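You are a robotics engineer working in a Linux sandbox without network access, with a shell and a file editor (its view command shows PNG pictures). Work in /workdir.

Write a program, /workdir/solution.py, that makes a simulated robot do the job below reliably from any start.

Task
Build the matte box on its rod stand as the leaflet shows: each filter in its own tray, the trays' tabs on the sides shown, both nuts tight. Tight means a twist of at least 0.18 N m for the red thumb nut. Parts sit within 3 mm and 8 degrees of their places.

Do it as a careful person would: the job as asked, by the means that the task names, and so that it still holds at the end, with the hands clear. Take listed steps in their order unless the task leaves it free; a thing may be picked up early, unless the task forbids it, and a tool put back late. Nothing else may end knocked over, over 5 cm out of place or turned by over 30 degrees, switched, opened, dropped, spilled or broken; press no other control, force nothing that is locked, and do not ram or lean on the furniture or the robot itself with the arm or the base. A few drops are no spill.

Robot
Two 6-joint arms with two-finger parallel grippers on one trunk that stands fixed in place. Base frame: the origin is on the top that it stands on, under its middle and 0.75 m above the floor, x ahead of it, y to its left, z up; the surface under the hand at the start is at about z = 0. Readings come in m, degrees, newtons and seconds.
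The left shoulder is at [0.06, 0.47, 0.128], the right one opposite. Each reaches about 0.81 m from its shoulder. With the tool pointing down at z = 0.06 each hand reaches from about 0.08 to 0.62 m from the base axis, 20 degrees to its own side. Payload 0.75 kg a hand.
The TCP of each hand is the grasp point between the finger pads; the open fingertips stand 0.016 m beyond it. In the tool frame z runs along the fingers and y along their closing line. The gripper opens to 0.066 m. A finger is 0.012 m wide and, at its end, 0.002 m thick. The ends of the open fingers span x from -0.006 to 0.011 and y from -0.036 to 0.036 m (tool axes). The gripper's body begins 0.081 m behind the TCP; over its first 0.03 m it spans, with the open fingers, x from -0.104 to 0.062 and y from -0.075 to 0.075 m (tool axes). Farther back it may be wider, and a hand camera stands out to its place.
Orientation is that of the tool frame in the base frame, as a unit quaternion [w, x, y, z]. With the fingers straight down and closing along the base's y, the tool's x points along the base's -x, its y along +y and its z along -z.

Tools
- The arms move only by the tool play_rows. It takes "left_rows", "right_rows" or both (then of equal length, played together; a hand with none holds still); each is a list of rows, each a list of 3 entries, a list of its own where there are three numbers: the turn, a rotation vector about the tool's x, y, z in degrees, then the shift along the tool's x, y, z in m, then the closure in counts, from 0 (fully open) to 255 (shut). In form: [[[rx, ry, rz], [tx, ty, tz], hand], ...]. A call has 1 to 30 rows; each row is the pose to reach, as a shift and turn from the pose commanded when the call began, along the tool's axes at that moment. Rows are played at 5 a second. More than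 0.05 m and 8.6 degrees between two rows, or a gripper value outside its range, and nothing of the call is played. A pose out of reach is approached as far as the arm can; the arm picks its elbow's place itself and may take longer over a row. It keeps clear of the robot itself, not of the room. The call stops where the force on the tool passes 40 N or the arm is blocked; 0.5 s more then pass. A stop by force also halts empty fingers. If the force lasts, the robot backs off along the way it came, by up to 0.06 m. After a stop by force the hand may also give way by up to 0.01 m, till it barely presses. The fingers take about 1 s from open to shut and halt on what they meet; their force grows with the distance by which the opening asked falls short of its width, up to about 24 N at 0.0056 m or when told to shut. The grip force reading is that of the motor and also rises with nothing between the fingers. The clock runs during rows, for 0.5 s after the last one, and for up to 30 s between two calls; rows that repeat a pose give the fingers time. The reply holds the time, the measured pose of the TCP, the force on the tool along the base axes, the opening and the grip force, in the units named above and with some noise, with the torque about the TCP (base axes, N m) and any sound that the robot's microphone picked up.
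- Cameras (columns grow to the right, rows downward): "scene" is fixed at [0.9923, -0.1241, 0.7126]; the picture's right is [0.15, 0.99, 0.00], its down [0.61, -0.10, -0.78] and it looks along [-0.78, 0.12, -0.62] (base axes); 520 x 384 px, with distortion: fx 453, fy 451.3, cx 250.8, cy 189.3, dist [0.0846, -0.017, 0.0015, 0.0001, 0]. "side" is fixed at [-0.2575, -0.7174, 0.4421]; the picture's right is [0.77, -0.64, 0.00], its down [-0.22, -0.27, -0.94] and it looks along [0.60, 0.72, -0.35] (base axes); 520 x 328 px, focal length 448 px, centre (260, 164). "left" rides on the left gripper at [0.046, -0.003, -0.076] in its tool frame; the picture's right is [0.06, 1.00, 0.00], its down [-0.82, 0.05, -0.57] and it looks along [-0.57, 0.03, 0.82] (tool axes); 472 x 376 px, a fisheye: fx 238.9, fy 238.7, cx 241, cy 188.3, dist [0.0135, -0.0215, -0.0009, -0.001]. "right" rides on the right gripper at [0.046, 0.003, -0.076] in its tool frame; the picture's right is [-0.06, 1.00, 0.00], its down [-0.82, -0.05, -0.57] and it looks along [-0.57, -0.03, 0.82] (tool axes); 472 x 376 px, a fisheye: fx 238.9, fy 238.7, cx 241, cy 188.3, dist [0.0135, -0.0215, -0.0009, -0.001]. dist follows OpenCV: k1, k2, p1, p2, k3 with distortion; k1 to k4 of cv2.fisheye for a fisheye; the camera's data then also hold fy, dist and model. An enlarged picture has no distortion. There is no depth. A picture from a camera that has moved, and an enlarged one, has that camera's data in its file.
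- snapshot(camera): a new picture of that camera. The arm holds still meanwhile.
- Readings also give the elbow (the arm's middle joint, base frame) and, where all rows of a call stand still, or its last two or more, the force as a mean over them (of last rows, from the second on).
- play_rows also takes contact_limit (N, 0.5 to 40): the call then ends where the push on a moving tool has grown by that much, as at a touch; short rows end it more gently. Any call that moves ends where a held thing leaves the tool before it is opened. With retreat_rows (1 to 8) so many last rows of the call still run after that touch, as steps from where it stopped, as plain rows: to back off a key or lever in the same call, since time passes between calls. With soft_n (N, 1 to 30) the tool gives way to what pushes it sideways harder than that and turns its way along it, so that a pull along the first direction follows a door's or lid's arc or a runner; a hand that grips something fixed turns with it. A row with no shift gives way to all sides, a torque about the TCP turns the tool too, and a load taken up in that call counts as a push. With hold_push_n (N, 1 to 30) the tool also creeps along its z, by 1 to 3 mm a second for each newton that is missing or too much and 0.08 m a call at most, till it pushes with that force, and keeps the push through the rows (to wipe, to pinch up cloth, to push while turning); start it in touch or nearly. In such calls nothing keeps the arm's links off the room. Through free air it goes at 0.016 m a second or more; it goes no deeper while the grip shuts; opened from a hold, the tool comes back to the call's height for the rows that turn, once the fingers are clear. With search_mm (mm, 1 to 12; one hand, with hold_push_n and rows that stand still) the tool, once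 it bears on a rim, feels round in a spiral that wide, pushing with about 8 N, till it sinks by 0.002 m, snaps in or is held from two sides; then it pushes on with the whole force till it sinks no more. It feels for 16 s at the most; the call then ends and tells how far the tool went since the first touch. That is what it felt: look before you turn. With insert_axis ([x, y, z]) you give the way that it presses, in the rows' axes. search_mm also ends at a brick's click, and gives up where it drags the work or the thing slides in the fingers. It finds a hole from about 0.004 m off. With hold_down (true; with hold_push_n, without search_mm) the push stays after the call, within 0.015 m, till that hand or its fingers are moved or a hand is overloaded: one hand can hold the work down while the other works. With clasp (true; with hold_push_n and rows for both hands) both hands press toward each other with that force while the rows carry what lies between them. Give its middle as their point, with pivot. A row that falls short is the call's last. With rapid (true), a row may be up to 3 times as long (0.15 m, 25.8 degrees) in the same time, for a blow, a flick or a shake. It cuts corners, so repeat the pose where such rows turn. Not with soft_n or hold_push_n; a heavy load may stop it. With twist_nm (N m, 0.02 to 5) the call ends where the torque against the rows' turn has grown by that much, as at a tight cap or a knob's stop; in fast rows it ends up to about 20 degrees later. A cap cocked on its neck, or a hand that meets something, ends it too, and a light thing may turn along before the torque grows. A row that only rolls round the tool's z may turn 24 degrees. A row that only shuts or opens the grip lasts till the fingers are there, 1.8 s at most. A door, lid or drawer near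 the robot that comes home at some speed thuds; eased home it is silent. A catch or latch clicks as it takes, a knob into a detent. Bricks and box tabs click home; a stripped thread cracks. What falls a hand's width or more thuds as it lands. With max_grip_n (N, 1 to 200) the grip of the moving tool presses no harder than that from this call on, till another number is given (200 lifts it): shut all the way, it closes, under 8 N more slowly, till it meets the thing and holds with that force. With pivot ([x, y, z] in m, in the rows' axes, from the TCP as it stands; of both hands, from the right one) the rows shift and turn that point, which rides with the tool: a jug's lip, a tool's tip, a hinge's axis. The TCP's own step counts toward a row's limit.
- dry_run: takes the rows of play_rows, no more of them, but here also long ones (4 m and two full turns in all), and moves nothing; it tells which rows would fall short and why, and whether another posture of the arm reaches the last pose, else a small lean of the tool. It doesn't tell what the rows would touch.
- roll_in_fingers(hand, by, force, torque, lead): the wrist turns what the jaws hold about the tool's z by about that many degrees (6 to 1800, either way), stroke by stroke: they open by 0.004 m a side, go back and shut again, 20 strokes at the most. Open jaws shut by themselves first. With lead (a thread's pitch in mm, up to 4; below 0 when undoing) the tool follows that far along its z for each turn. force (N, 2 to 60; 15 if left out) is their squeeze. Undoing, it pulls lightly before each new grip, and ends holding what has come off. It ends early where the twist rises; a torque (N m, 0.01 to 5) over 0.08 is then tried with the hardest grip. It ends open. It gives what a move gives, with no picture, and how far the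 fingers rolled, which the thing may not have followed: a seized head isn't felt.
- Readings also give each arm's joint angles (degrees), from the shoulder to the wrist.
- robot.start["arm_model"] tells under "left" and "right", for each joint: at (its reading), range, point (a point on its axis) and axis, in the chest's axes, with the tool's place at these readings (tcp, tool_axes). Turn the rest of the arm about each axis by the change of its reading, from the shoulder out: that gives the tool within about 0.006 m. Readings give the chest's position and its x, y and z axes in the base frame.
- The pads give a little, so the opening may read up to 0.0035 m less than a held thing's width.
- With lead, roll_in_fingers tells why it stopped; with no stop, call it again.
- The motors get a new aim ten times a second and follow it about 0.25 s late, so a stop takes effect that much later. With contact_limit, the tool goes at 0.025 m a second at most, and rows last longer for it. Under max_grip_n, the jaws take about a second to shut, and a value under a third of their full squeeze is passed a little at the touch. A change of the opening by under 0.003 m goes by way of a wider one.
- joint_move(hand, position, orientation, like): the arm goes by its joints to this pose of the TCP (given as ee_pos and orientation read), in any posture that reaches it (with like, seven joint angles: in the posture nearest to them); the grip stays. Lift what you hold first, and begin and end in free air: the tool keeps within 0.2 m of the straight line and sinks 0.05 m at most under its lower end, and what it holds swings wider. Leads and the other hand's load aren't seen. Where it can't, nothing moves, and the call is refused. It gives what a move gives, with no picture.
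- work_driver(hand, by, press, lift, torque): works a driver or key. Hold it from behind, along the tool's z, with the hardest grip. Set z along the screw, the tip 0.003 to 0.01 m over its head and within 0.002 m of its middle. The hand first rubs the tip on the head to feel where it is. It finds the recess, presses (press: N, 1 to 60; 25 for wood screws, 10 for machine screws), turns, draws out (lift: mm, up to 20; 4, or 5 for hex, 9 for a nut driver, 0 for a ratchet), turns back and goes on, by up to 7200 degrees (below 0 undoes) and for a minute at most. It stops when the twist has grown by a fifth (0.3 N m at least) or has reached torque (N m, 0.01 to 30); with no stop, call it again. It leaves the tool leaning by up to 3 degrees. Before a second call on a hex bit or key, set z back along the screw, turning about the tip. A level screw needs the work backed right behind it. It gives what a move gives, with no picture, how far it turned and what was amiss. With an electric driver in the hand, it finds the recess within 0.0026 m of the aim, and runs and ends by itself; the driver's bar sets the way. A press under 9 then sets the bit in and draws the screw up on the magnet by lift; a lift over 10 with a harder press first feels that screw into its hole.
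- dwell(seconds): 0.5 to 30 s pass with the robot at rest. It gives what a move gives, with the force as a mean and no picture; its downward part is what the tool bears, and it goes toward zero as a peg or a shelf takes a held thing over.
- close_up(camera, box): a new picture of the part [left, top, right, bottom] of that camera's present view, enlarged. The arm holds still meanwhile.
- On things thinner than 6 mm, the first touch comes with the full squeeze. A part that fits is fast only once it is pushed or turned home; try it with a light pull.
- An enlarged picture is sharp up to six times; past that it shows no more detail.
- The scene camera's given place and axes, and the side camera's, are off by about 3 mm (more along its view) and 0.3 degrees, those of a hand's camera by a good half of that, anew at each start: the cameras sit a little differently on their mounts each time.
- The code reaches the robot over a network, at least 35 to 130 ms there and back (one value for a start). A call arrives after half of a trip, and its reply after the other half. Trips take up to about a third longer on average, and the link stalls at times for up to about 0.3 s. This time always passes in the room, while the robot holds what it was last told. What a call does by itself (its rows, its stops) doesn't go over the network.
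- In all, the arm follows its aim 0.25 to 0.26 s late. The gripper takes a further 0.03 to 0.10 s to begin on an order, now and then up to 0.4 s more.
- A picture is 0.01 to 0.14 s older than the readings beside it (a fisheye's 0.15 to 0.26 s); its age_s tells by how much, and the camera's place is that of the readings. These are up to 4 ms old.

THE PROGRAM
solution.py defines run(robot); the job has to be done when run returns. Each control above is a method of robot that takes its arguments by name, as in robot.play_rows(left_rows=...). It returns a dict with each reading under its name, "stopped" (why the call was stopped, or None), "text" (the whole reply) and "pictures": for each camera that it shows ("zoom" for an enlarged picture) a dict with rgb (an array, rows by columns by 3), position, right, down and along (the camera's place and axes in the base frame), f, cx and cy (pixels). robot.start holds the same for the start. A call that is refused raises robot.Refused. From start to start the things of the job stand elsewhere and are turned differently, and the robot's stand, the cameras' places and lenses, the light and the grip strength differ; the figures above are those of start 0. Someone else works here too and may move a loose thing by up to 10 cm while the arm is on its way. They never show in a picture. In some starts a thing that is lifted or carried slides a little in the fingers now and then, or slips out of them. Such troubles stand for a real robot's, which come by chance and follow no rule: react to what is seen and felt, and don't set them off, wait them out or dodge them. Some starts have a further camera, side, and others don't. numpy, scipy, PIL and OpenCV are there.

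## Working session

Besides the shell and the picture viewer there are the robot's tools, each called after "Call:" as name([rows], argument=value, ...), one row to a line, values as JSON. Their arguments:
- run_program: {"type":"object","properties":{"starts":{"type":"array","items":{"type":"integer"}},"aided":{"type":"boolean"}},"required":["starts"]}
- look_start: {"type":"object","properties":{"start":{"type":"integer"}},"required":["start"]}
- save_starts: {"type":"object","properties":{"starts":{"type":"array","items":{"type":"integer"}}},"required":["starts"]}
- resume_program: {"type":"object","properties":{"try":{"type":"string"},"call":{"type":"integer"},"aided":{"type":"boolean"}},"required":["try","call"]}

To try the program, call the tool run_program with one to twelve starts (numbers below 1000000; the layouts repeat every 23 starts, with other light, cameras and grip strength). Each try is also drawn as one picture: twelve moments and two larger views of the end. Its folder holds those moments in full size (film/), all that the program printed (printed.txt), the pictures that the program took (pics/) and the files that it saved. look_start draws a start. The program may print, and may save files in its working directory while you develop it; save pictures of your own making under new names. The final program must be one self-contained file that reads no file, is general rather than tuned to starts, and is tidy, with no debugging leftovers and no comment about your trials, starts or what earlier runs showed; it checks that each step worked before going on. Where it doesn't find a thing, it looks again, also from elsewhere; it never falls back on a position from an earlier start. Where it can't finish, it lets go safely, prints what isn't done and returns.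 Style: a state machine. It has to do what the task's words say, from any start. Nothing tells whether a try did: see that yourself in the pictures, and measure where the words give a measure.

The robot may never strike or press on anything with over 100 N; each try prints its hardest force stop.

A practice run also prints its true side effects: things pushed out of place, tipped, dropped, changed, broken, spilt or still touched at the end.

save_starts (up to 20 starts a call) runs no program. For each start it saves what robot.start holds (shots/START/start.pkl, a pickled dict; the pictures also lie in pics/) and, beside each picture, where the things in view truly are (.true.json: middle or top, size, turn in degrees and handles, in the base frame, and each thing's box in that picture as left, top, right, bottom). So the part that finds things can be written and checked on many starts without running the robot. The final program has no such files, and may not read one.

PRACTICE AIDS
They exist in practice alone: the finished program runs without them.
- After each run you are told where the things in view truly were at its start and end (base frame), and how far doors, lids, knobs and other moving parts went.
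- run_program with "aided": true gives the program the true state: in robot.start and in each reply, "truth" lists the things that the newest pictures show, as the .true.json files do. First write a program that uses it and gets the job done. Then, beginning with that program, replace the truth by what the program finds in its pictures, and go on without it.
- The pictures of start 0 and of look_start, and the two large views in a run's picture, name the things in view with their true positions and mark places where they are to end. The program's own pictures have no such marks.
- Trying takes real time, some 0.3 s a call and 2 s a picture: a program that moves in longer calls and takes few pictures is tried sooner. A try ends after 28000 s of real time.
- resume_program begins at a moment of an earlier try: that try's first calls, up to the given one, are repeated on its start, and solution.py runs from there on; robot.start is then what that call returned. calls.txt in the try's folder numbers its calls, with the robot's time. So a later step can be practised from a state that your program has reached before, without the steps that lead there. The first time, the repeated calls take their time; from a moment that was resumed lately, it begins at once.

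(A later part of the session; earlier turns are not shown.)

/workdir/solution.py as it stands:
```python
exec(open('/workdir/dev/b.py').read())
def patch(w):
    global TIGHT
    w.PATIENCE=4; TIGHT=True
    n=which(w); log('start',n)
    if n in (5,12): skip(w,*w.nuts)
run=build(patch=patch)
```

```bash
cd /workdir; cat src/e_kin.py src/f_arm.py
```

```text
# ---------------------------------------------------------------- the arms' geometry

def rot_y(a):
    return np.array([[np.cos(a), 0, np.sin(a)], [0, 1, 0], [-np.sin(a), 0, np.cos(a)]])


def rot_z(a):
    return np.array([[np.cos(a), -np.sin(a), 0], [np.sin(a), np.cos(a), 0], [0, 0, 1]])


class Kinematics:
    """Six joints (radians): waist, shoulder, elbow, forearm roll, wrist pitch, wrist roll."""

    MOVING = [0, 1, 3, 4, 5, 6]

    def __init__(self, model, chest):
        points = np.array(model["point"]) + chest
        self.shoulder, elbow, wrist = points[1], points[3], points[5]
        self.upper = np.linalg.norm(elbow - self.shoulder)
        self.fore = np.linalg.norm(wrist - elbow)
        self.hand = np.linalg.norm(np.array(model["tcp"]) + chest - wrist)
        side = np.sign(model["axis"][0][2])
        self.signs = np.array([side, 1, 1, side, 1, side])
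        self.limits = np.sort(np.array(model["range"])[self.MOVING] * self.signs[:, None], axis=1) * DEG
        at = self.from_reading(model["at"])
        out = (elbow - self.shoulder) @ rot_z(at[0])
        self.crank = np.arctan2(out[0], out[2]) - at[1]

    def from_reading(self, angles):
        return np.array(angles, float)[self.MOVING] * self.signs * DEG

    def frames(self, q):
        """The elbow, the wrist, the joints' axes and the tool's pose."""
        waist = rot_z(q[0])
        forearm = waist @ rot_y(q[1] + q[2])
        rolled = forearm @ rot_z(q[3])
        R = rolled @ rot_y(q[4]) @ rot_z(q[5])
        elbow = self.shoulder + self.upper * (waist @ rot_y(q[1] + self.crank))[:, 2]
        wrist = elbow + self.fore * forearm[:, 2]
        axes = np.array([UP, waist[:, 1], waist[:, 1], forearm[:, 2], rolled[:, 1], R[:, 2]])
        return elbow, wrist, axes, pose(R, wrist + self.hand * R[:, 2])

    def forward(self, q):
        return self.frames(q)[3]

    def jacobian(self, q):
        """The tool's shift and turn (base axes) for a turn of each joint."""
        elbow, wrist, axes, T = self.frames(q)
        centres = np.array([self.shoulder, self.shoulder, elbow, wrist, wrist, wrist])
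        return np.vstack([np.cross(axes, T[:3, 3] - centres).T, axes.T])

    def inverse(self, T, near=None):
        """The joints for a pose, whatever their limits, or None where the arm is too short."""
        x, y, z = T[:3, 3] - self.hand * T[:3, 2] - self.shoulder
        reach2 = x * x + y * y + z * z
        bend = (reach2 - self.upper ** 2 - self.fore ** 2) / (2 * self.upper * self.fore)
        if abs(bend) > 1:
            return None
        bend = np.arccos(bend)
        upper = np.arctan2(np.hypot(x, y), z) - np.arctan2(self.fore * np.sin(bend), self.upper + self.fore * np.cos(bend))
        waist = np.arctan2(y, x)
        W = (rot_z(waist) @ rot_y(upper + bend)).T @ T[:3, :3]
        q = np.array([waist, upper - self.crank, bend + self.crank, np.arctan2(W[1, 2], W[0, 2]),
                      np.arccos(np.clip(W[2, 2], -1, 1)), np.arctan2(W[2, 1], -W[2, 0])])
        if near is not None:
            q = near + wrap((q - near) / DEG) * DEG
        return q

    def ease(self, q):
        """How far (degrees) a posture is from the joints' limits, the stretched arm and the straight wrist."""
        if q is None:
            return -90.0
        room = np.r_[q - self.limits[:, 0], self.limits[:, 1] - q, (q[2] - self.crank - 14 * DEG) / 2, q[4] - 15 * DEG]
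        return room.min() / DEG


# ---------------------------------------------------------------- the arms: where they truly are, and moving them

OPEN = 0.066
FRICTION = np.array([0.22, 0.56, 0.48, 0.25, 0.15, 0.17]) * DEG
JOINT_SPREAD = np.array([2.5, 1.0, 1.5, 4.0, 3.0, 3.0]) * DEG
UNITS = np.r_[[MM] * 3, [DEG] * 3]


def pose_error(A, B):
    """The shift and the turn, along the axes of their common frame, that take pose A to pose B."""
    return np.r_[B[:3, 3] - A[:3, 3], matrix_rotvec(B[:3, :3] @ A[:3, :3].T)]


def displaced(T, error):
    return pose(rotvec_matrix(error[3:]) @ T[:3, :3], T[:3, 3] + error[:3])


def closure(width):
    return int(round(255 * (1 - np.clip(width / OPEN, 0, 1))))


def read_pose(reply, name):
    w, x, y, z = reply[name + "_orientation"]
    return pose(Rotation.from_quat([x, y, z, w]).as_matrix(), reply[name + "_ee_pos"])


class Arm:
    """One arm. Postures are joint angles as read; poses are true ones, in the board's frame."""

    def __init__(self, name, start):
        self.name = name
        self.kin = Kinematics(start["arm_model"][name], np.array(start["chest position"]))
        self.base, self.offsets = np.eye(4), np.zeros(6)
        self.doubt = np.diag(np.r_[[0.0] * 6, JOINT_SPREAD ** 2])
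        self.fixes, self.last_fix = [], None
        self.aim, self.bias, self.count, self.drift = None, np.zeros(6), 0, np.inf
        self.goal, self.lead = None, np.zeros(6)
        self.lens = start["pictures"][name]
        self.q = None
        self.update(start)
        self.home = self.q
        self.given_mount = inv(self.kin.forward(self.q)) @ camera_pose(self.lens)
        self.mount = Link(self.given_mount)

    def update(self, reply):
        self.width, self.squeeze = reply[self.name + "_width"], reply[self.name + "_grip_force"]
        self.read(self.kin.from_reading(reply[self.name + "_joint angles"]), read_pose(reply, self.name), 0.04)

    def read(self, q, T, trust):
        """Takes the posture that agrees best with the angles and the pose as read."""
        scale = np.r_[[0.12] * 3, [0.07] * 3] * UNITS
        J, error = self.kin.jacobian(q) / scale[:, None], pose_error(self.kin.forward(q), T) / scale
        self.now = q + np.linalg.solve(J.T @ J + np.eye(6) / (trust * DEG) ** 2, J.T @ error)
        if self.q is None or np.abs(pose_error(self.kin.forward(self.q), T) / scale).max() > 3.3:
            self.renew()

    def renew(self):
        """Begins a new estimate of the tool's pose from the readings."""
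        self.q = self.now
        T, J = self.pose_at(self.q), self.sensitivity(self.q)
        kept = self.nearness(T) ** 2
        variance = np.diag(J @ self.doubt @ J.T) / UNITS ** 2 + np.r_[[2.0] * 3, [0.4] * 3] ** 2
        spread = np.sqrt((1 - kept) * variance + kept * (self.last_fix[2] ** 2 if kept else 0))
        self.spread = spread[:3].max() + 0.6, spread[3:].max() + 0.15
        self.tool = Link(T, self.spread)

    @property
    def T(self):
        return self.pose_at(self.now)

    @property
    def chain(self):
        return [self.tool]

    def model(self, q):
        return self.base @ self.kin.forward(q + self.offsets)

    def sensitivity(self, q):
        """How the tool's pose changes with the base's pose and with the joints' offsets."""
        J = np.hstack([np.eye(6), np.kron(np.eye(2), self.base[:3, :3]) @ self.kin.jacobian(q + self.offsets)])
        J[:3, 3:6] = np.cross(np.eye(3), self.model(q)[:3, 3] - self.base[:3, 3]).T
        return J

    def nearness(self, T):
        """How much of what the last picture showed of the model's error holds at this pose."""
        if self.last_fix is None:
            return 0.0
        distance, angle = gap(self.last_fix[1], T)
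        return np.exp(-0.5 * ((distance / 0.12) ** 2 + (angle / 30) ** 2))

    def local_error(self, T):
        if self.last_fix is None:
            return np.zeros(6)
        q, seen, _ = self.last_fix
        return self.nearness(T) * pose_error(self.model(q), seen)

    def pose_at(self, q):
        T = self.model(q)
        return displaced(T, self.local_error(T))

    def posture_for(self, T, exact=True):
        """The posture that brings the tool to a pose, or None."""
        q = self.kin.inverse(inv(self.base) @ (displaced(T, -self.local_error(T)) if exact else T))
        return None if q is None else wrap((q - self.offsets) / DEG) * DEG

    def parts(self, q, width):
        """The arm's solids and their poses in a posture."""
        elbow, wrist, axes, T = self.kin.frames(q + self.offsets)
        T = self.base @ T
        solids = [(FINGERS[s], T @ shift(0, s * width / 2, 0)) for s in SIDES] + [(HAND, T)]
        for shape, a, b in ((FOREARM, elbow, wrist), (UPPER_ARM, self.kin.shoulder, elbow)):
            along = unit(b - a)
            solids.append((shape, self.base @ pose(np.c_[np.cross(axes[1], along), axes[1], along], a)))
        return solids

    def sag(self, q):
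        """By how much the joints hang below their aims."""
        elbow, wrist, axes, T = self.kin.frames(q)
        out = np.cross(axes[1], UP)
        hand = T[:3, 3] - 0.1 * T[:3, 2]
        return np.array([0, SAG[0] * ((elbow - self.kin.shoulder) @ out) + SAG[1] * ((hand - self.kin.shoulder) @ out),
                         SAG[2] * ((hand - elbow) @ out), 0, 0, 0]) * DEG


SAG = (1.0, 2.0, 1.8)


def calibrate(arms):
    """Fits the robot's place on the board and the joints' offsets to all poses that pictures have shown."""
    for scale in (300, 60, 20, 20):
        base = arms[0].base
        H = np.diag(np.r_[np.array([300, 300, 1.5, 0.15, 0.15, 60]) * UNITS, JOINT_SPREAD, JOINT_SPREAD] ** -2.0)
        level = pose_error(base, shift(*base[:2, 3], TABLE) @ turn("z", heading(base)))
        g = H @ np.r_[level, -arms[0].offsets, -arms[1].offsets]
        for k, arm in enumerate(arms):
            columns = np.r_[0:6, 6 * k + 6:6 * k + 12]
            J = np.hstack([np.zeros((3, 6)), arm.kin.jacobian(arm.home + arm.offsets)[:3]])
            error = (arm.kin.forward(arm.home) - arm.kin.forward(arm.home + arm.offsets))[:3, 3]
            terms = [(J, error, np.eye(3) / (7 * MM) ** 2)]
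            terms += [(arm.sensitivity(q), pose_error(arm.model(q), T), weight) for q, T, weight in arm.fixes]
            for J, error, weight in terms:
                weight = weight / (1 + error @ weight @ error / scale)
                H[np.ix_(columns, columns)] += J.T @ weight @ J
                g[columns] += J.T @ weight @ error
        covariance = np.linalg.inv(H)
        step = covariance @ g
        for k, arm in enumerate(arms):
            columns = np.r_[0:6, 6 * k + 6:6 * k + 12]
            arm.base, arm.offsets = displaced(base, step[:6]), arm.offsets + step[columns[6:]]
            arm.doubt = covariance[np.ix_(columns, columns)]


TABLE = -11 * MM


class Driver:
    """Plays joint paths as rows, with the joints' sag and friction made up for."""

    def __init__(self, robot):
        self.robot = robot
        self.arms = self.left, self.right = Arm("left", robot.start), Arm("right", robot.start)
        self.reply = robot.start

    def call(self, tool, **arguments):
        reply = getattr(self.robot, tool)(**arguments)
        if "left_width" in reply:
            self.reply = reply
            for arm in self.arms:
                arm.update(reply)
        return reply

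    def anchor(self, arm):
        """Makes the commanded pose a known one. The hand has to be in free air."""
        arm.aim = np.clip(arm.now - arm.sag(arm.now), *arm.kin.limits.T)
        T = arm.kin.forward(arm.aim)
        x, y, z, w = Rotation.from_matrix(T[:3, :3]).as_quat()
        self.call("joint_move", hand=arm.name, position=T[:3, 3].tolist(), orientation=[w, x, y, z])
        arm.bias, arm.drift = np.zeros(6), 0

    def play(self, arm, aims, counts=None, **options):
        """Sends these aims; tells whether all were played."""
        counts = [arm.count] * len(aims) if counts is None else counts
        poses, closures, last = [], [], arm.aim
        for aim, count in zip(aims, counts):
            distance, angle = gap(arm.kin.forward(last), arm.kin.forward(aim))
            n = 1 + int(max(distance / 0.042, angle / 8.4))
            poses += [last + (aim - last) * k / n for k in range(1, n + 1)]
            closures += [int(count)] * n
            last = aim
        for first in range(0, len(poses), 30):
            back = inv(arm.kin.forward(arm.aim))
            twists = [to_twist(back @ arm.kin.forward(q)) for q in poses[first:first + 30]]
            rows = [[(v[3:] / DEG).tolist(), v[:3].tolist(), c] for v, c in zip(twists, closures[first:first + 30])]
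            reply = self.call("play_rows", **{arm.name + "_rows": rows}, **options)
            arm.aim, arm.count, arm.drift = poses[first + len(rows) - 1], rows[-1][2], arm.drift + 1
            if reply["stopped"] or "out of reach" in reply["text"]:
                arm.aim, arm.drift = arm.now - arm.sag(arm.now), np.inf
                return False
        return True

    def aims_along(self, arm, path, onward=False):
        """The aims for a list of postures. Onward, the joints go on from the last path as if it had not ended."""
        aims = []
        if not onward:
            arm.goal, arm.lead = arm.now, np.zeros(6)
        for q in path:
            moves = np.abs(q - arm.goal) > 0.08 * DEG
            arm.lead = np.where(moves, np.sign(q - arm.goal) * FRICTION, arm.lead)
            arm.goal = np.where(moves, q, arm.goal)
            aims.append(np.clip(q - arm.sag(q) + arm.bias + arm.lead, *arm.kin.limits.T))
        return aims

    def follow(self, arm, path, exact=False, rest=True, onward=False, **options):
        """Moves along a list of postures. With rest, the joints are left without strain at its end."""
        aims = self.aims_along(arm, path, onward)
        aims += [aims[-1]] * 2 + [aims[-1] - arm.lead] * rest
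        if exact:
            options["soft_n"] = 30
        return self.play(arm, aims, **options)

    def correct(self, arm, error):
        """Shifts all later aims by what makes up for this error of the tool's pose."""
        J = arm.sensitivity(arm.now)[:, 6:] / UNITS[:, None]
        arm.bias += np.linalg.solve(J.T @ J + np.eye(6) / (4 * DEG) ** 2, J.T @ (error / UNITS))
        arm.bias = np.clip(arm.bias, -1.5 * DEG, 1.5 * DEG)

    def grip(self, arm, width):
        if closure(width) != arm.count:
            if arm.aim is None:
                self.anchor(arm)
            self.play(arm, [arm.aim] * 3, [closure(width)] * 3)
```

```bash
cd /workdir; cat src/g_world.py
```

```text
# ---------------------------------------------------------------- the world: things, free ways and looks

DOWN = np.diag([-1.0, 1.0, -1.0])
UNKNOWN = Shape([box(-340, 160, -450, 450, -400, 140)])


class Thing:
    """A shape that lies on the board, sits in a part or rides on a hand. A firm one is known well enough to steer by."""

    def __init__(self, name, shape, T=None, firm=False):
        self.name, self.shape, self.firm = name, shape, firm
        self.link, self.parent, self.grip = None if T is None else Link(T), None, None
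        self.last_seen, self.misses = None, []

    @property
    def holder(self):
        return self.parent if isinstance(self.parent, Arm) else None

    @property
    def chain(self):
        return (self.parent.chain if self.parent else []) + [self.link]

    @property
    def T(self):
        return self.parent.T @ self.link.T if self.parent else self.link.T

    @property
    def middle(self):
        return apply(self.T, self.shape.middle)

    def put(self, T, parent=None):
        self.link, self.parent = Link(inv(parent.T) @ T if parent else T), parent

    def lose(self):
        self.last_seen, self.link, self.parent, self.firm = self.middle, None, None, False


def on_board(x, y, degrees=-90):
    return shift(x * MM, y * MM, 0) @ turn("z", degrees)


def ground(points, rim=0.0):
    """The height of the board or the table under these points."""
    return np.where((np.abs(points[..., :2]) < BOARD.high[:2] + rim).all(-1), 0.0, TABLE)


class Obstacles:
    def __init__(self, solids):
        self.shapes = [shape for shape, _ in solids]
        self.backs = [inv(T) for _, T in solids]
        self.middles = np.array([apply(T, shape.middle) for shape, T in solids])
        self.radii = np.array([shape.radius for shape in self.shapes])

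    def clearance(self, solids, enough=0.03):
        for shape, T in solids:
            enough = min(enough, apply(T, shape.points)[:, 2].min() - TABLE)
            middle = apply(T, shape.middle)
            for k in np.flatnonzero(np.linalg.norm(self.middles - middle, axis=1) - self.radii < shape.radius + enough):
                other, inside = self.shapes[k], apply(self.backs[k], middle)
                if np.linalg.norm(inside - np.clip(inside, other.low, other.high)) < shape.radius + enough:
                    enough = clearance(shape, other, self.backs[k] @ T, enough)
        return enough


class World(Driver):
    """Knows where things are, keeps the arms clear of them, and looks at them."""

    def __init__(self, robot):
        super().__init__(robot)
        self.board = Thing("board", BOARD, np.eye(4), True)
        self.stand = Thing("rod stand", STAND, on_board(-110, -5), True)
        self.leaflet = Thing("leaflet", LEAFLET, np.eye(4), True)
        self.blue = Thing("blue tray", TRAY, on_board(-160, 150), True)
        self.yellow = Thing("yellow tray", TRAY, on_board(-160, 208, 90), True)
        self.orange = Thing("orange filter", FILTER, on_board(-160, 262), True)
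        self.grey = Thing("grey filter", FILTER, on_board(-160, 312), True)
        self.housing, self.hood, self.flag = Thing("housing", HOUSING), Thing("hood", HOOD), Thing("flag", FLAG)
        self.nuts = [Thing("first nut", NUT), Thing("second nut", NUT)]
        self.racks = {thing: Thing("rack", TRAY_RACK if thing.shape is TRAY else FILTER_RACK, thing.T, True)
                      for thing in (self.blue, self.yellow, self.orange, self.grey)}
        self.everything = [self.board, self.stand, self.leaflet, self.blue, self.yellow, self.orange, self.grey,
                           self.housing, self.hood, self.flag, *self.nuts, *self.racks.values(),
                           Thing("flag holder", FLAG_HOLDER, on_board(10, -235.2), True),
                           Thing("flag rest", FLAG_REST, on_board(10, -295.4), True)]

    @property
    def things(self):
        return [thing for thing in self.everything if thing.link is not None]

    @property
    def trunk(self):
        return [(ARM_BASE, arm.base @ shift(*arm.kin.shoulder)) for arm in self.arms] + [(POLE, self.left.base)]

    def other(self, arm):
        return self.right if arm is self.left else self.left

    def held(self, arm):
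        return next((thing for thing in self.everything if thing.holder is arm), None)

    # ---- free ways

    def obstacles(self, arm, without=(), alone=False, more=()):
        other = self.other(arm)
        solids = [(t.shape, t.T) for t in self.things if t.holder is not arm and t not in without and not (alone and t.holder)]
        solids += [(POLE_GUARD if shape is POLE else ARM_BASE_GUARD, T) for shape, T in self.trunk]
        if any(thing.link is None and thing.last_seen is None for thing in (self.housing, self.hood)):
            solids.append((UNKNOWN, np.eye(4)))
        return Obstacles(solids + list(more) + ([] if alone else other.parts(other.now, other.width)))

    def moving(self, arm, q, width=None, load=True):
        """What moves with the hand, but for the upper arm."""
        solids = arm.parts(q, arm.width if width is None else width)[:4]
        return solids + [(t.shape, solids[2][1] @ t.link.T) for t in self.things if load and t.holder is arm]

    def between(self, arm, a, b, step=(0.012, 5)):
        distance, angle = gap(arm.model(a), arm.model(b))
        n = 1 + int(max(distance / step[0], angle / step[1], np.abs(b - a).max() / DEG / step[1]))
        return [a + (b - a) * k / n for k in range(1, n + 1)]

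    def route(self, arm, goal, margin=0.025, widening=0.25):
        """The corners of a free way from the present posture to another, or None. Its margin is less near its ends."""
        obstacles, ends = self.obstacles(arm), [arm.now, goal]
        places = np.array([arm.model(q)[:3, 3] for q in ends])
        room = np.array([obstacles.clearance(self.moving(arm, q)) for q in ends]) - 3 * MM

        def free(q):
            need = min(margin, (room + widening * np.linalg.norm(places - arm.model(q)[:3, 3], axis=1)).min())
            return arm.kin.ease(q) > -3 and obstacles.clearance(self.moving(arm, q), need + MM) >= need

        nodes, known, random = list(ends), {}, np.random.default_rng(1)
        for attempt in range(6):
            while True:
                costs = np.linalg.norm((np.array(nodes)[:, None] - np.array(nodes)) * (1, 1, 1, 0.5, 0.5, 0.2), axis=2) + 0.05
                for (i, j), is_free in known.items():
                    costs[i, j] = costs[j, i] = costs[i, j] if is_free else 0
                before = dijkstra(costs, indices=0, return_predecessors=True)[1]
                if before[1] < 0:
                    break
                way = [1]
                while way[0]:
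                    way.insert(0, before[way[0]])
                for i, j in zip(way, way[1:]):
                    if (i, j) not in known:
                        known[i, j] = known[j, i] = all(free(q) for q in random.permutation(self.between(arm, nodes[i], nodes[j])))
                    if not known[i, j]:
                        break
                else:
                    return [nodes[k] for k in way[1:]]
            poses = [shift(0, 0, 0.04 * (attempt + 1)) @ arm.model(q) for q in ends]
            poses += [arm.model(q) @ shift(0, 0, -0.04 * (attempt + 1)) for q in ends]
            for _ in range(10):
                T = arm.model(ends[0] + (ends[1] - ends[0]) * random.choice([0, 0, 1, 1, random.random()]))
                inward = unit((apply(arm.base, arm.kin.shoulder) - T[:3, 3]) * (1, 1, 0))
                way = UP * random.uniform(0.03, 0.2) + inward * random.uniform(0, 0.1) + random.normal(0, 0.02 * attempt, 3)
                poses.append(shift(*way) @ T)
            nodes += [q for q in (arm.posture_for(T, exact=False) for T in poses) if q is not None and free(q)]
        return self.route(arm, goal, 0.015, 0.03) if widening > 0.1 else None

    def travel(self, arm, goal, pace=1.0):
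        """Goes to a posture by a free way; tells whether it got there."""
        corners = self.route(arm, goal)
        if corners is None:
            return False
        if arm.drift > 8:
            self.anchor(arm)
        arm.bias = np.zeros(6)
        path = [q for a, b in zip([arm.now] + corners, corners) for q in self.between(arm, a, b, (0.035 * pace, 7 * pace))]
        done = self.follow(arm, path)
        return bool(done and gap(arm.T, arm.pose_at(goal))[0] < 0.02)

    def slide(self, arm, T, step=0.01, **options):
        """Moves the tool along a straight line."""
        here = arm.T
        distance, angle = gap(here, T)
        n = 1 + int(max(distance / step, angle / 4))
        path = [arm.posture_for(blend(here, T, k / n)) for k in range(1, n + 1)]
        return all(q is not None for q in path) and self.follow(arm, path, exact=True, **options)

    def park(self, arm):
        """Folds the arm back over its own base."""
        side = np.sign(arm.kin.shoulder[1])
        postures = [np.array([side * waist, -35, 100, 0, 100, 0]) * DEG for waist in (10, 45, 80)]
        if min(np.abs(q - arm.now).max() for q in postures) < 5 * DEG:
            return True
        obstacles = self.obstacles(arm)
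        return any(obstacles.clearance(self.moving(arm, q)) > 0.02 and self.travel(arm, q) for q in postures)

    def visit(self, arm, goal):
        """Travels; the other arm makes way if need be."""
        other = self.other(arm)
        if goal is None:
            return False
        crowded = Obstacles(other.parts(other.now, other.width)).clearance(self.moving(arm, goal)[2:4], 0.03) < 0.025
        if self.held(other) is None and (crowded or self.route(arm, goal) is None):
            self.park(other)
        return self.travel(arm, goal)

    # ---- looks

    def view_posture(self, arm, point, wishes, seen=None, but=None, avoid=()):
        """The first posture from which the camera sees a point. A wish is (heading, dip, distance, roll)."""
        other = self.other(arm)
        busy = self.held(other) is not None
        obstacles = self.obstacles(arm, alone=not busy, more=avoid)
        solids = [(t.shape, t.T) for t in self.things if t not in (self.board, but)] + other.parts(other.now, other.width) * busy
        best = (0.3, None)
        for azimuth, dip, distance, roll in wishes:
            sight = turn("z", azimuth) @ turn("y", dip)
            R = (sight @ turn("x", roll) @ turn("y", -70))[:3, :3] @ DOWN
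            eye = point - distance * sight[:3, 0]
            q = arm.posture_for(pose(R, eye - R @ arm.mount.T[:3, 3]), exact=False)
            if arm.kin.ease(q) < 4:
                continue
            shown = np.ones(1 if seen is None else len(seen), bool)
            for shape, T in solids if seen is not None else ():
                shown &= ~shape.blocks(apply(inv(T), seen), apply(inv(T), eye))
            if shown.mean() > best[0] and obstacles.clearance(self.moving(arm, q, OPEN)) >= 0.025:
                best = (shown.mean(), q)
                if shown.mean() > 0.8:
                    break
        return best[1]

    def bodies(self, fitted):
        bodies = [Body(t.shape, t.chain, t.firm or t in fitted) for t in self.things]
        for arm in self.arms:
            bodies += [Body(shape, [arm.tool, Link(inv(arm.model(arm.q)) @ T)], False) for shape, T in arm.parts(arm.q, arm.width)]
        bodies += [Body(shape, [Link(T)], False) for shape, T in self.trunk]
        return bodies

    def picture(self, arm, data, fitted=()):
        arm.read(arm.now, camera_pose(data) @ inv(arm.given_mount), 1.0)
        picture = Picture(data, [arm.tool, arm.mount], self.bodies(fitted))
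        picture.arm, picture.tool = arm, arm.tool
        return picture

    def snapshot(self, arm, fitted=()):
        return self.picture(arm, self.call("snapshot", camera=arm.name)["pictures"][arm.name], fitted)

    def close_up(self, arm, points, fitted=()):
        """An enlarged picture of the region of these points, or None if they lie outside the view."""
        view = Picture(arm.lens, [Link(arm.tool.T), arm.mount])
        uv = view.pixels(points)
        uv = uv[view.inside(uv, 0)]
        if not len(uv):
            return None
        half = np.clip(np.ptp(uv, axis=0).max() / 2 + 6, 38, view.size.min() / 2 - 2)
        u, v = np.clip((uv.min(0) + uv.max(0)) / 2, half + 1, view.size - half - 1)
        reply = self.call("close_up", camera=arm.name, box=[int(u - half), int(v - half), int(u + half), int(v + half)])
        return self.picture(arm, reply["pictures"]["zoom"], fitted)

    def learn(self, fit):
        """Keeps what a fit tells of the hands' true poses."""
        for arm in self.arms:
            if arm.tool in fit.columns:
                spread = fit.spread(arm.tool)
                arm.last_fix = (arm.q, arm.tool.T, spread)
                if spread[:3].max() < 2.5 and spread[3:].max() < 0.5:
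                    k, axes = fit.columns[arm.tool], np.kron(np.eye(2), arm.tool.T[:3, :3])
                    covariance = axes @ fit.covariance[k:k + 6, k:k + 6] @ axes.T + np.diag(np.r_[[1.2] * 3, [0.25] * 3] * UNITS) ** 2
                    apart = [fix for fix in arm.fixes if np.abs(fix[0] - arm.q).max() > 4 * DEG]
                    arm.fixes = apart[-30:] + [(arm.q, arm.tool.T, np.linalg.inv(covariance))]
        calibrate(self.arms)

    def orient(self, arm):
        """Takes a picture and finds the hand's true pose from the firm things in it."""
        picture, tool, rough = self.snapshot(arm), arm.tool, arm.spread[1] > 0.9
        fit = None if rough else Fit([picture], (4, 2.5, 1.5, 1), 7)
        if rough or fit.merit() < 0.55:
            starts = [tool.T] * (not rough)
            for degrees, tolerance in ((8, 6), (3, 3)) if rough else ((2, 3),):
                tool.T = tool.expected
                aim_camera(picture, tool, degrees, np.arange(-(degrees // 3), degrees // 3 + 1) * 3, tolerance)
                starts.append(tool.T)
            fit = best_fit([picture], tool, starts, (6, 4, 2.5, 1.5, 1), 7, shakes=(12, 6) if rough else ())
        picture.sure = fit.merit() > (0.55 if rough else 0.42)
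        note("orient", picture, fit)
        if picture.sure:
            self.learn(fit)
        else:
            tool.T = tool.expected
        return picture

    def fit_mount(self, arm):
        """Finds how the camera sits on the hand from the fingers in its picture."""
        arm.mount.trust(((1.4, 1.4, 2.5), 0.2))
        picture = Picture(arm.lens, [arm.mount], [Body(FINGERS[s], [Link(shift(0, s * arm.width / 2, 0))]) for s in SIDES])
        marks, maps = marks_of([picture], 3), picture.orientation_maps(4)
        points = np.vstack([apply(inv(arm.mount.T) @ m.body.T, m.points[m.outline]) for m in marks])
        bins = direction_bins(np.vstack([m.project()[1][m.outline] for m in marks]))
        shifts = np.array(list(product(range(-5, 6), range(-5, 6), (-4, 0, 4)))) * MM
        u, v = np.round(picture.lens(points - shifts[:, None])).astype(int).transpose(2, 0, 1)
        arm.mount.T = arm.mount.T @ shift(*shifts[maps[bins, v, u].sum(1).argmax()])
        Fit([picture], (3, 2, 1, 1), 3)
        arm.mount.trust(None)

    def find_board(self):
        """The likely places of the robot in the board's frame, from the fixed cameras; the best first."""
        place, cameras = Link(np.eye(4)), [name for name in ("scene", "side") if name in self.robot.start["pictures"]]
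        bodies = [Body(t.shape, [place, t.link], t.firm) for t in self.things]
        for arm in self.arms:
            bodies += [Body(shape, [Link(inv(arm.base) @ T)], False) for shape, T in arm.parts(arm.now, arm.width)]
        shots = [self.call("snapshot", camera=name)["pictures"][name] for name in cameras]
        pictures = [Picture(data, [Link(camera_pose(data))], bodies) for data in shots]
        poses = [shift(x, y, -TABLE) @ turn("z", a) for x in (0.33, 0.48) for y in (-0.15, 0, 0.15) for a in range(-16, 17, 4)]
        guesses = []
        for T in distinct(search(pictures, place, poses, 0.16, 0.005, 4), 0.03, 5, 3):
            place.T = T
            place.trust(((20, 20, 1), (0.1, 0.1, 3)))
            guesses.append((Fit(pictures, (4, 2.5, 1.5)).support(width=1.8)[0], inv(place.T)))
        return [T for _, T in sorted(guesses, key=lambda guess: -guess[0])]

    def rebase(self, base):
        for arm in self.arms:
            arm.base, arm.offsets, arm.fixes, arm.last_fix = base, np.zeros(6), [], None
            arm.doubt = np.diag(np.r_[np.array([8, 8, 1, 0.1, 0.1, 0.5]) * UNITS, JOINT_SPREAD] ** 2)
            arm.renew()
```

```bash
cd /workdir; cat src/gg_find.py; cat dev/run.py; cat runs/025_start0/solution.py
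```

```text
# ---------------------------------------------------------------- finding the loose things

BENCH = (-0.33, 0.15, -0.43, 0.43)
POSTURES = {HOUSING: [np.eye(4)], HOOD: [np.eye(4)], FLAG: [turn("y", a) for a in (0, 24, 35)],
            TRAY: [turn("y", a) for a in (0, 90, -90)], FILTER: [turn("y", a) for a in (0, 90)],
            NUT: [np.eye(4), turn("y", 180)] + [turn("z", a) @ turn("y", b) for b in (90, 55, 25) for a in range(0, 360, 45)]}


def lying(shape, R, x, y):
    """The pose of a shape that is turned so and touches the ground with its middle over this place."""
    T = shift(x, y) @ R @ shift(*-shape.middle)
    points = apply(T, shape.samples)
    return shift(0, 0, (ground(points) - points[:, 2]).max()) @ T


def settled(shape, T):
    """The pose put exactly on the ground, and level if it is nearly so."""
    level = lean(T) < (6 if shape is NUT else 2.5)
    return lying(shape, turn("z", heading(T)) if level else pose(T[:3, :3]), *apply(T, shape.middle)[:2])


def on_level(picture, uv, height):
    """Where the rays through these pixels meet a level plane."""
    rays, eye = picture.rays(uv), picture.T[:3, 3]
    return eye + rays * ((eye[2] - height) / np.maximum(-rays[:, 2:], 0.05))


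def mask_known(picture):
    """Leaves free those pixels that show neither a known thing nor the far room."""
    width, height = picture.size
    uv = np.stack(np.meshgrid(np.arange(1.5, width, 4), np.arange(1.5, height, 4)), -1)
    points = on_level(picture, uv, MM)
    free = picture.inside(uv.reshape(-1, 2), 1) & (np.linalg.norm(points - picture.T[:3, 3], axis=1) < 0.75)
    free[free] = ~picture.hidden(points[free])
    picture.free = np.kron(free.reshape(uv.shape[:2]), np.ones((4, 4), bool))[:height, :width]


def strange_edges(picture):
    """Points just over the board at which the picture shows an edge that nothing known explains."""
    edges = cv2.Canny(picture.image.astype(np.uint8), 45, 90) > 0
    v, u = np.nonzero(edges & (cv2.erode(picture.free.astype(np.uint8), np.ones((7, 7), np.uint8), borderValue=0) > 0))
    uv = np.c_[np.r_[0, u], np.r_[0, v]]
    rim = np.abs((np.abs(on_level(picture, uv, -4 * MM)[:, :2]) - BOARD.high[:2]).max(1)) < 0.012
    return on_level(picture, uv, 0.035)[~rim]


def red_pixels(picture):
    r, g, b = picture.image.transpose(2, 0, 1)
    return (r - g > 0.27 * r + 8) & (g - b < 0.4 * (r - g))


def silhouette(picture, shape, T):
    mask = np.zeros(picture.rgb.shape[:2], np.uint8)
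    for piece in shape.pieces:
        cv2.fillConvexPoly(mask, cv2.convexHull(np.round(picture.pixels(apply(T, piece.points))).astype(np.int32)), 1)
    return mask > 0


class Finder(World):
    def cells(self, x0, x1, y0, y1, step=0.03):
        """Places just over the ground at which a loose thing could lie."""
        cells = np.array(list(product(np.arange(x0, x1, step), np.arange(y0, y1, step), [0.015])))
        solids = [(t.shape, t.T) for t in self.things if t is not self.board] + self.trunk
        return cells[np.min([shape.distance(apply(inv(T), cells)) for shape, T in solids], 0) > 5 * MM]

    def outlooks(self, arm, cells, reach):
        """Postures high over the table, each with the cells that the camera sees from there."""
        obstacles, shoulder = self.obstacles(arm, alone=True), apply(arm.base, arm.kin.shoulder)
        things = [Body(t.shape, [Link(t.T)]) for t in self.things if t is not self.board and t.holder is None]
        for azimuth, out, leaning in product(range(-100, 101, 20), (0.14, 0.24, 0.34, 0.44, 0.52), (0, 25)):
            T = shift(*shoulder[:2], 0.235) @ turn("z", azimuth) @ shift(out) @ turn("y", -leaning) @ pose(DOWN)
            q = arm.posture_for(T, exact=False)
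            if arm.kin.ease(q) > 4 and obstacles.clearance(self.moving(arm, q, OPEN, load=False)) >= 0.025:
                fingers = [Body(shape, [Link(P)]) for shape, P in arm.parts(q, OPEN)[:2]]
                view = Picture(arm.lens, [Link(T), arm.mount], things + fingers)
                seen = view.inside(view.pixels(cells), 25) & (np.linalg.norm(cells - view.T[:3, 3], axis=1) < reach)
                seen[seen] = ~view.hidden(cells[seen])
                yield arm, q, seen

    def scan(self, cells, pictures, reach, most):
        """Adds pictures from new places above until most of these cells have been seen."""
        need = np.ones(len(cells), bool)
        options = [option for arm in self.arms if not self.held(arm) for option in self.outlooks(arm, cells, reach)]
        for _ in range(most):
            options = [(arm, q, seen) for arm, q, seen in options if (need & seen).mean() > 0.02
                       and all(gap(arm.model(q) @ arm.mount.T, p.T)[0] > 0.07 for p in pictures)]
            if not options or need.mean() < 0.1:
                break
            gains = [(need & seen).sum() * (1 - 0.08 * np.abs(q - arm.now).max()) for arm, q, seen in options]
            arm, q, seen = options.pop(int(np.argmax(gains)))
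            self.grip(arm, OPEN)
            if self.visit(arm, q):
                picture = self.orient(arm)
                picture.chain = [Link(arm.tool.T, (1.5, 0.3) if picture.sure else arm.spread), arm.mount]
                pictures.append(picture)
                note("scan", picture)
                need[seen] &= picture.hidden(cells[seen])

    def busy_tiles(self, pictures, region):
        """The middles of the tiles of a region that show strange edges, those with the most first."""
        x0, x1, y0, y1 = region
        tiles = np.array(list(product(np.arange(x0 + 0.045, x1, 0.09), np.arange(y0 + 0.045, y1, 0.09))))
        lengths = np.zeros(len(tiles))
        for picture in pictures:
            mask_known(picture)
            points = strange_edges(picture)
            pitch = np.linalg.norm(points - picture.T[:3, 3], axis=1) / picture.focal[0]
            nearness = np.exp(-(np.linalg.norm(tiles[:, None] - points[:, :2], axis=2) / 0.08) ** 4)
            lengths = np.maximum(lengths, nearness @ pitch)
        return [tiles[k] for k in np.argsort(-lengths) if lengths[k] > 0.09]

    def recognise(self, shape, pictures, places, postures):
        """The pose at which a shape fits the pictures best, and how well."""
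        link, found = Link(np.eye(4)), []
        others = {p: [Body(b.shape, b.chain, False) for b in p.bodies] for p in pictures}

        def views(point):
            def shown(p):
                u, v = np.clip(p.pixels(around(point, 0.04)) + 0.5, 0, p.size - 1).astype(int).T
                return p.free[v, u].mean() / np.linalg.norm(p.T[:3, 3] - point)
            return [p for p in sorted(pictures, key=shown)[-3:] if shown(p) > 0.5]

        for x, y in places:
            near = views(np.array([x, y, shape.middle[2]]))
            for p in near:
                p.bodies = [Body(shape, [link])]
            poses = [lying(shape, turn("z", a) @ R, x, y) for R in postures for a in range(0, 360, 12)]
            found += search(near, link, poses, 0.1, 0.005, 6)[:12]
        best = (0.0, None)
        for T in distinct(sorted(found, key=lambda item: -item[0]), 0.02, 20, 5):
            middle = apply(T, shape.middle)
            near = views(middle)
            for p in near:
                p.bodies = others[p] + [Body(shape, [link])]
            link.T = T = lying(shape, pose(T[:3, :3]), *middle[:2])
            link.trust(((15, 15, 8), 8))
            over_edge = np.ptp(ground(apply(T, shape.points), -0.01)) > 0
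            tips = [turn(axis, a) for axis in "xy" for a in (-8, 8)] * bool(over_edge)
            starts = [T] + [lying(shape, tip @ pose(T[:3, :3]), *middle[:2]) for tip in tips]
            fit = best_fit(near, link, starts, (7, 4, 2.5, 1.5), 6, enough=0.74)
            note("candidate", link.T, fit.merit(link), fit.support(link))
            best = max(best, (fit.merit(link) * min(1.0, fit.support(link)[1] / 50), link.T), key=lambda item: item[0])
        for p in pictures:
            p.bodies = others[p]
        return best

    def red_places(self, pictures):
        """Where something red of a nut's size lies; the surest first."""
        sightings = []
        for picture in pictures:
            _, _, stats, centres = cv2.connectedComponentsWithStats((picture.free & red_pixels(picture)).astype(np.uint8))
            for area, centre in zip(stats[1:, cv2.CC_STAT_AREA], centres[1:]):
                point = on_level(picture, centre, 8 * MM + ground(on_level(picture, centre, 8 * MM)))[0]
                distance = np.linalg.norm(point - picture.T[:3, 3])
                size = area * (distance / picture.focal[0]) ** 2 / (np.pi * 0.013 ** 2)
                if 0.2 < size < 2:
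                    sightings.append((min(size, 1) / distance, point))
        places = []
        for _, point in sorted(sightings, key=lambda item: -item[0]):
            if all(np.linalg.norm(point - other) > 0.024 for other in places):
                places.append(point)
        return places

    def find(self, things, region):
        """Looks over a region, and again from other places, till these things are found; tells whether all are."""
        pictures, cells = [], self.cells(*region)
        for attempt in range(3):
            self.scan(cells, pictures, 0.38 if attempt else 0.47, 3 if attempt else 7)
            for thing in things:
                tiles = self.busy_tiles(pictures, region)
                if thing.link is not None:
                    continue
                if thing.shape is NUT:
                    places = [p for p in self.red_places(pictures) if all(
                        np.linalg.norm(p - nut.middle) > 0.024 for nut in self.nuts if nut.link is not None)]
                    merit, T = (1.0, shift(*places[0][:2], ground(places[0]))) if places else (0.0, None)
                else:
                    merit, T = self.recognise(thing.shape, pictures, tiles[:10 + 4 * attempt], POSTURES[thing.shape])
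                note("found", thing, merit, T)
                if merit > 0.6:
                    thing.put(settled(thing.shape, T))
                    for picture in pictures:
                        picture.bodies.append(Body(thing.shape, thing.chain, False))
            if all(thing.link is not None for thing in things):
                return True
            tiles, cells = self.busy_tiles(pictures, region)[:5], self.cells(*region)
            if tiles and not attempt and any(t.link is None and t.shape is not NUT for t in things):
                cells = cells[np.linalg.norm(cells[:, None, :2] - tiles, axis=2).min(1) < 0.08]
        return False

    def look_at(self, thing, dips, distances):
        """Brings a free hand's camera to where it sees a thing; gives that arm, or None."""
        seen = apply(thing.T, thing.shape.middle + 0.4 * (around((0, 0, 0), 1) * (thing.shape.high - thing.shape.low)))
        for arm in sorted(self.arms, key=lambda arm: np.linalg.norm(apply(arm.base, arm.kin.shoulder) - thing.middle)):
            out = thing.middle - apply(arm.base, arm.kin.shoulder)
            wishes = [(np.arctan2(out[1], out[0]) / DEG + swing, dip, distance, 0)
                      for distance in distances for dip in dips for swing in (0, 30, -30, 60, -60, 90, -90)]
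            if self.held(arm) is None and self.visit(arm, self.view_posture(arm, thing.middle, wishes, seen, but=thing)):
                self.grip(arm, OPEN)
                return arm
        return None

    def posture_of_nut(self, arm, nut):
        """Finds in a close-up how a nut lies; tells whether it is there."""
        self.orient(arm)
        picture = self.close_up(arm, around(nut.middle, 0.032))
        if picture is None:
            return False
        count, labels, stats, centres = cv2.connectedComponentsWithStats(red_pixels(picture).astype(np.uint8))
        area = np.pi * (0.013 * picture.focal[0] / np.linalg.norm(nut.middle - picture.T[:3, 3])) ** 2
        blobs = [k for k in range(1, count) if stats[k, cv2.CC_STAT_AREA] > 0.25 * area]
        if not blobs:
            return False
        k = min(blobs, key=lambda k: np.linalg.norm(centres[k] - picture.pixels(nut.middle)))
        blob = cv2.fillConvexPoly(np.zeros(labels.shape, np.uint8), cv2.convexHull(cv2.findNonZero((labels == k).astype(np.uint8))), 1) > 0
        link, found = Link(np.eye(4)), []
        picture.chain = [Link(picture.T)]
        picture.bodies = [Body(b.shape, b.chain, False) for b in picture.bodies if nut.link not in b.chain] + [Body(NUT, [link])]
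        for R in POSTURES[NUT]:
            link.T = nut.T
            for _ in range(2):
                link.T = lying(NUT, R, *on_level(picture, centres[k], apply(link.T, NUT.middle)[2])[0, :2])
            link.trust(((5, 5, 1.5), 10), pose(link.T[:3, :3].T, NUT.middle))
            fit = Fit([picture], (14, 8, 4, 2), 7)
            drawn = silhouette(picture, NUT, link.T)
            found.append((fit.merit(link, 2) + (drawn & blob).sum() / (drawn | blob).sum(), link.T))
        merit, T = max(found, key=lambda item: item[0])
        nut.put(settled(NUT, T))
        note("nut", nut, picture, link, found)
        return merit > 1.2
exec(open('/workdir/dev/cal2.py').read())
import time,traceback
def log(*a):
    with open('log.txt','a') as f: print(*[np.round(x,2) if isinstance(x,(np.ndarray,float,np.floating)) else x for x in a],file=f)
class Spy:
    """numbers and logs the calls"""
    def __init__(s,r): s.r=r; s.start=r.start; s.Refused=r.Refused; s.n=0; s.calls=[]; s.truth={}; s.take(r.start)
    def take(s,rep):
        seen={}
        for t in rep.get('truth') or []: seen[t['name']+('2' if t['name'] in seen else '')]=t
        s.truth.update(seen)
    def __getattr__(s,name):
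        def f(**kw):
            rep=getattr(s.r,name)(**kw); s.n+=1; s.take(rep)
            if kw.get('camera') in('scene','side'): EXTRA.setdefault('fixed',[]).append((name,kw,rep['pictures']))
            s.calls.append((name,kw,{k:v for k,v in rep.items() if k not in('pictures',)}))
            for l in rep['text'].split('\n'):
                if any(x in l for x in('sound','heard','crack','click','thud')) and not l.startswith('truth'): log('   #',s.n,'SOUND',l[:150])
            if 'out of reach' in rep['text']: log('   #',s.n,'STOPPED short',[l[60:] for l in rep['text'].split('\n') if 'out of reach' in l])
            if rep.get('stopped'): log('   #',s.n,name,'STOPPED',rep['stopped'])
            return rep
        return f
SHOTS=[]; EXTRA={}
def keep(p,tag,save=True):
    if p is None: return
    SHOTS.append(dict(tag=tag,arm=p.arm.name,data=p.data,tool=p.tool.T.copy(),mount=p.arm.mount.T.copy(),width=p.arm.width,q=p.arm.now.copy(),
        quality=getattr(p,'quality',None),base=p.arm.base.copy(),offsets=p.arm.offsets.copy(),
        things={t.name:(t.holder.name if t.holder else None,t.T.copy()) for t in W.things}))
    if save: Image.fromarray(overlay(p,1.5 if p.model else 1.5,label=tag)).save('ov%03d.png'%(len(SHOTS)-1))
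def tboard(w,name):
    t=w.robot.truth; b=t['matte box kit board']['centre']
    return shift(-b[0],-b[1],-0.011)@tpose(t[name])
def harness(body):
    def run(robot):
        global W
        spy=Spy(robot); W=globals().get("Builder",Hands)(spy); t0=time.time()
        try: body(W)
        except Exception: log(traceback.format_exc()); print(traceback.format_exc()[-600:])
        log('END real %.0f s, robot %.0f s, calls %d'%(time.time()-t0,W.reply.get('time',0),spy.n))
        pickle.dump(dict(shots=SHOTS,calls=spy.calls,start=spy.start,extra=EXTRA),open('recs.pkl','wb'))
    return run
def begin(w):
    for a in w.arms: w.fit_mount(a)
    w.rebase(w.find_board()[0])
def true_things(w):
    for t,n in((w.housing,'filter housing'),(w.hood,'lens hood'),(w.flag,'top flag'),(w.nuts[0],'red thumb nut'),(w.nuts[1],'red thumb nut2')):
        if n in w.robot.truth: t.put(tboard(w,n))
def go(w,arm,q,tag=''):
    if q is None: log(tag,'no posture'); return False
    t0=time.time(); ok=w.travel(arm,q)
    log(tag,arm.name,'travel',ok,'dq',(arm.now-q)/DEG,'err',pose_error(arm.T,arm.pose_at(q))/UNITS,'%.1fs'%(time.time()-t0)); return ok
def orient(w,arm,tag,fitted=()):
    before=arm.tool.T.copy(); sp=arm.spread; p=w.orient(arm); keep(p,tag)
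    log('  orient',len(SHOTS)-1,tag,p.sure,p.quality,'spread',np.array(sp),'moved',pose_error(before,arm.tool.T)/UNITS,'offs',arm.offsets/DEG,'base',tw(inv(arm.base)))
    return p
def ball(P,r): return np.array(P)+r*np.vstack([np.eye(3),-np.eye(3)])
def photo(w,arm,P,az,dip,d,radii,tag,fitted=(),margin=0.02):
    wishes=[(az+da,dip+dd,d+e,ro) for e in(0,.03,.06) for dd in(0,8,16) for da in(0,-12,12) for ro in (0,)]
    if not go(w,arm,w.view_posture(arm,np.array(P),wishes,margin=margin),'%s %d %d'%(tag,az,dip)): return
    orient(w,arm,tag,fitted)
    for r in radii:
        P2,r=(r if isinstance(r,tuple) else (P,r))
        keep(w.close_up(arm,ball(P2,r),fitted),tag+' zoom')
def recs(n,s): return pickle.load(open('/workdir/runs/%03d_start%d/recs.pkl'%(n,s),'rb'))
def raw(sh,ks,scale=1.0,gamma=0.65,cols=4,out='/workdir/view/a.png'):
    ims=[]
    for k in ks:
        im=(255*(np.asarray(sh[k]['data']['rgb'])/255.)**gamma).astype(np.uint8); im=cv2.resize(im,None,fx=scale,fy=scale,interpolation=cv2.INTER_AREA)
        cv2.putText(im,'%d %s'%(k,sh[k]['tag']),(3,12),cv2.FONT_HERSHEY_SIMPLEX,0.42,(255,255,0),1,cv2.LINE_AA); ims.append(im)
    sheet(ims,out,cols)
def fixed_bodies():
    B=[Body(BOARD,[]),Body(STAND,[Link(on_board(-110,-5))])]
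    for y,a,s,r in((150,-90,TRAY,TRAY_RACK),(208,90,TRAY,TRAY_RACK),(262,-90,FILTER,FILTER_RACK),(312,-90,FILTER,FILTER_RACK)):
        B+=[Body(s,[Link(on_board(-160,y,a))]),Body(r,[Link(on_board(-160,y,a))])]
    return B
def mkpics(sh,ks,extra,spread=(2.5,0.5),fixed=True):
    links={}; out=[]
    for k in ks:
        s=sh[k]; j=k
        while sh[j]['tag'].endswith('zoom'): j-=1
        if j not in links: links[j]=Link(sh[j]['tool'],spread)
        l=links[j]; d=Link(inv(sh[j]['tool'])@s['tool']) if j!=k and gap(sh[j]['tool'],s['tool'])[0]<0.0 else Link(np.eye(4))
        fing=[Body(FINGERS[u],[l,Link(shift(0,u*s['width']/2,0))],False) for u in SIDES]
        p=Picture(s['data'],[l,d,Link(s['mount'])],(fixed_bodies() if fixed else [])+extra+fing); p.k=k; out.append(p)
    return out

def show(w,arm,tag=''):
    r=w.reply; n=arm.name
    log('  ',tag,'#',w.robot.n,'T',tw(arm.T)[:3],'w %.1f'%(arm.width*1000),'g',arm.squeeze,'F',r.get(n+'_mean force',r[n+'_ft_force']),'M',r[n+'_wrist_torque'],'t',r.get('time'))
def text(w): 
    t=w.reply['text']; log('   TEXT',' | '.join(l for l in t.split('\n') if not l.startswith(('left_','right_','chest','time'))))
PINCH=np.array([4.2,0,13])*MM
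def grasp(point,closing,approach):
    z,y=unit(approach),unit(closing); R=np.c_[np.cross(y,z),y,z]
    return pose(R,np.array(point)*MM-R@PINCH)
def locate(w,arm,thing,spread,tag='loc'):
    p=orient(w,arm,tag); T0=thing.T.copy()
    z=w.close_up(arm,apply(thing.T,thing.shape.points),[thing]); p.bodies=w.bodies([thing]); thing.link.trust(spread)
    Fit([p],(4,2.5,1.5),5); f=Fit([p,z],(10,6,3,1.5,1),7); w.learn(f); keep(z,tag+' zoom')
    log('  locate',thing.name,f.support(thing.shape),'moved',pose_error(T0,thing.T)/UNITS,'sd',f.spread(thing.link))
    thing.link.trust(None)
def note(*a):
    if a[0]=='measure':
        _,first,fit,pics=a; k0=len(SHOTS)
        for p in pics: keep(p,first.name+(' zoom' if p.model is None else ''))
        log('  measure',first.name,'#%d'%W.robot.n,'pics %d-%d'%(k0,len(SHOTS)-1),[p.quality for p in pics if p.model],'share %.2f'%fit.share,'moved',tw(inv(first.link.expected)@first.link.T),'sd',fit.spread(first.link) if first.link in fit.columns else None)
    else: log('  ',a[0],'#%d'%W.robot.n,*a[1:])
def verdict(w,thing,name):
    t=w.robot.truth.get(name); 
    if t: log('TRUTH',name,tw(tboard(w,name))[[0,1,2,5]],'tilt',t['tilt'],'believed',tw(thing.T))
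exec(open('/workdir/dev/b.py').read())
SAVE=False
def patch(w):
    w.on_calibrate(); true_things(w); h=w.housing
    x=w.robot.truth['filter housing']['centre'][0]
    zs,F={0:(98,200),1:(103,200),2:(93,200),3:(98,10)}[[0,5,17,18].index(min((0,5,17,18),key=lambda n:np.linalg.norm(np.array(truth(n)['filter housing']['centre'])-w.robot.truth['filter housing']['centre'])))]
    arm=w.left; m,g=best_grip(both_ways((11,0,zs),'x',LEANINGS,4.7,34),[Stop(w,arm,h,h.T)]); log('PARAM',zs,F,g.leaning,m)
    w.approach(arm,h,g); rnd=np.random.default_rng(0)
    def z(): w.call('snapshot',camera='left'); return w.robot.truth['filter housing']['centre'][2]*1000
    z0=z(); g0=g.T.copy()
    for k in range(26):
        y=rnd.uniform(-2,2); g.T=shift(0,y*MM,0)@g0
        w.grip(arm,0.02); T=h.T@g.T; w.reach(arm,T,-0.012*T[:3,2]); w.grip(arm,0.0,max_grip_n=F)
        rel=apply(inv(h.T)@arm.T,PINCH)/MM; wd=arm.width/MM; T1=arm.T
        w.slide(arm,shift(0,0,.01)@T1); s=''
        if k%4==0:
            h.put(shift(0,0,.01)@h.T); keepT=shift(0,0,-.01)@h.T; h.put(h.T,arm); w.measure([arm],h,HELD); s='lean %.1f pinch %s'%(lean(h.T),np.round(apply(inv(h.link.T),PINCH)/MM,1)); h.put(keepT)
        w.slide(arm,shift(0,0,-.002)@T1); w.grip(arm,0.0137); w.slide(arm,shift(0,0,.018)@T1); dz=z()-z0
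        log('TRIAL',k,np.round(rel,1),'w %.1f'%wd,'dz %.0f'%dz,s,'STUCK' if dz>3 else '')
        if dz>3:
            w.slide(arm,shift(0,0,-.006)@T1); w.slide(arm,shift(0,0,.018)@T1); dz=z()-z0; log('   after push down dz',dz)
            if dz>3: break
        w.grip(arm,0.03); h.put(settled(HOUSING,h.T))
        if k%2==1 and not w.measure([arm],h,LOOSE): break
    raise Halt
run=build(patch=patch)
```

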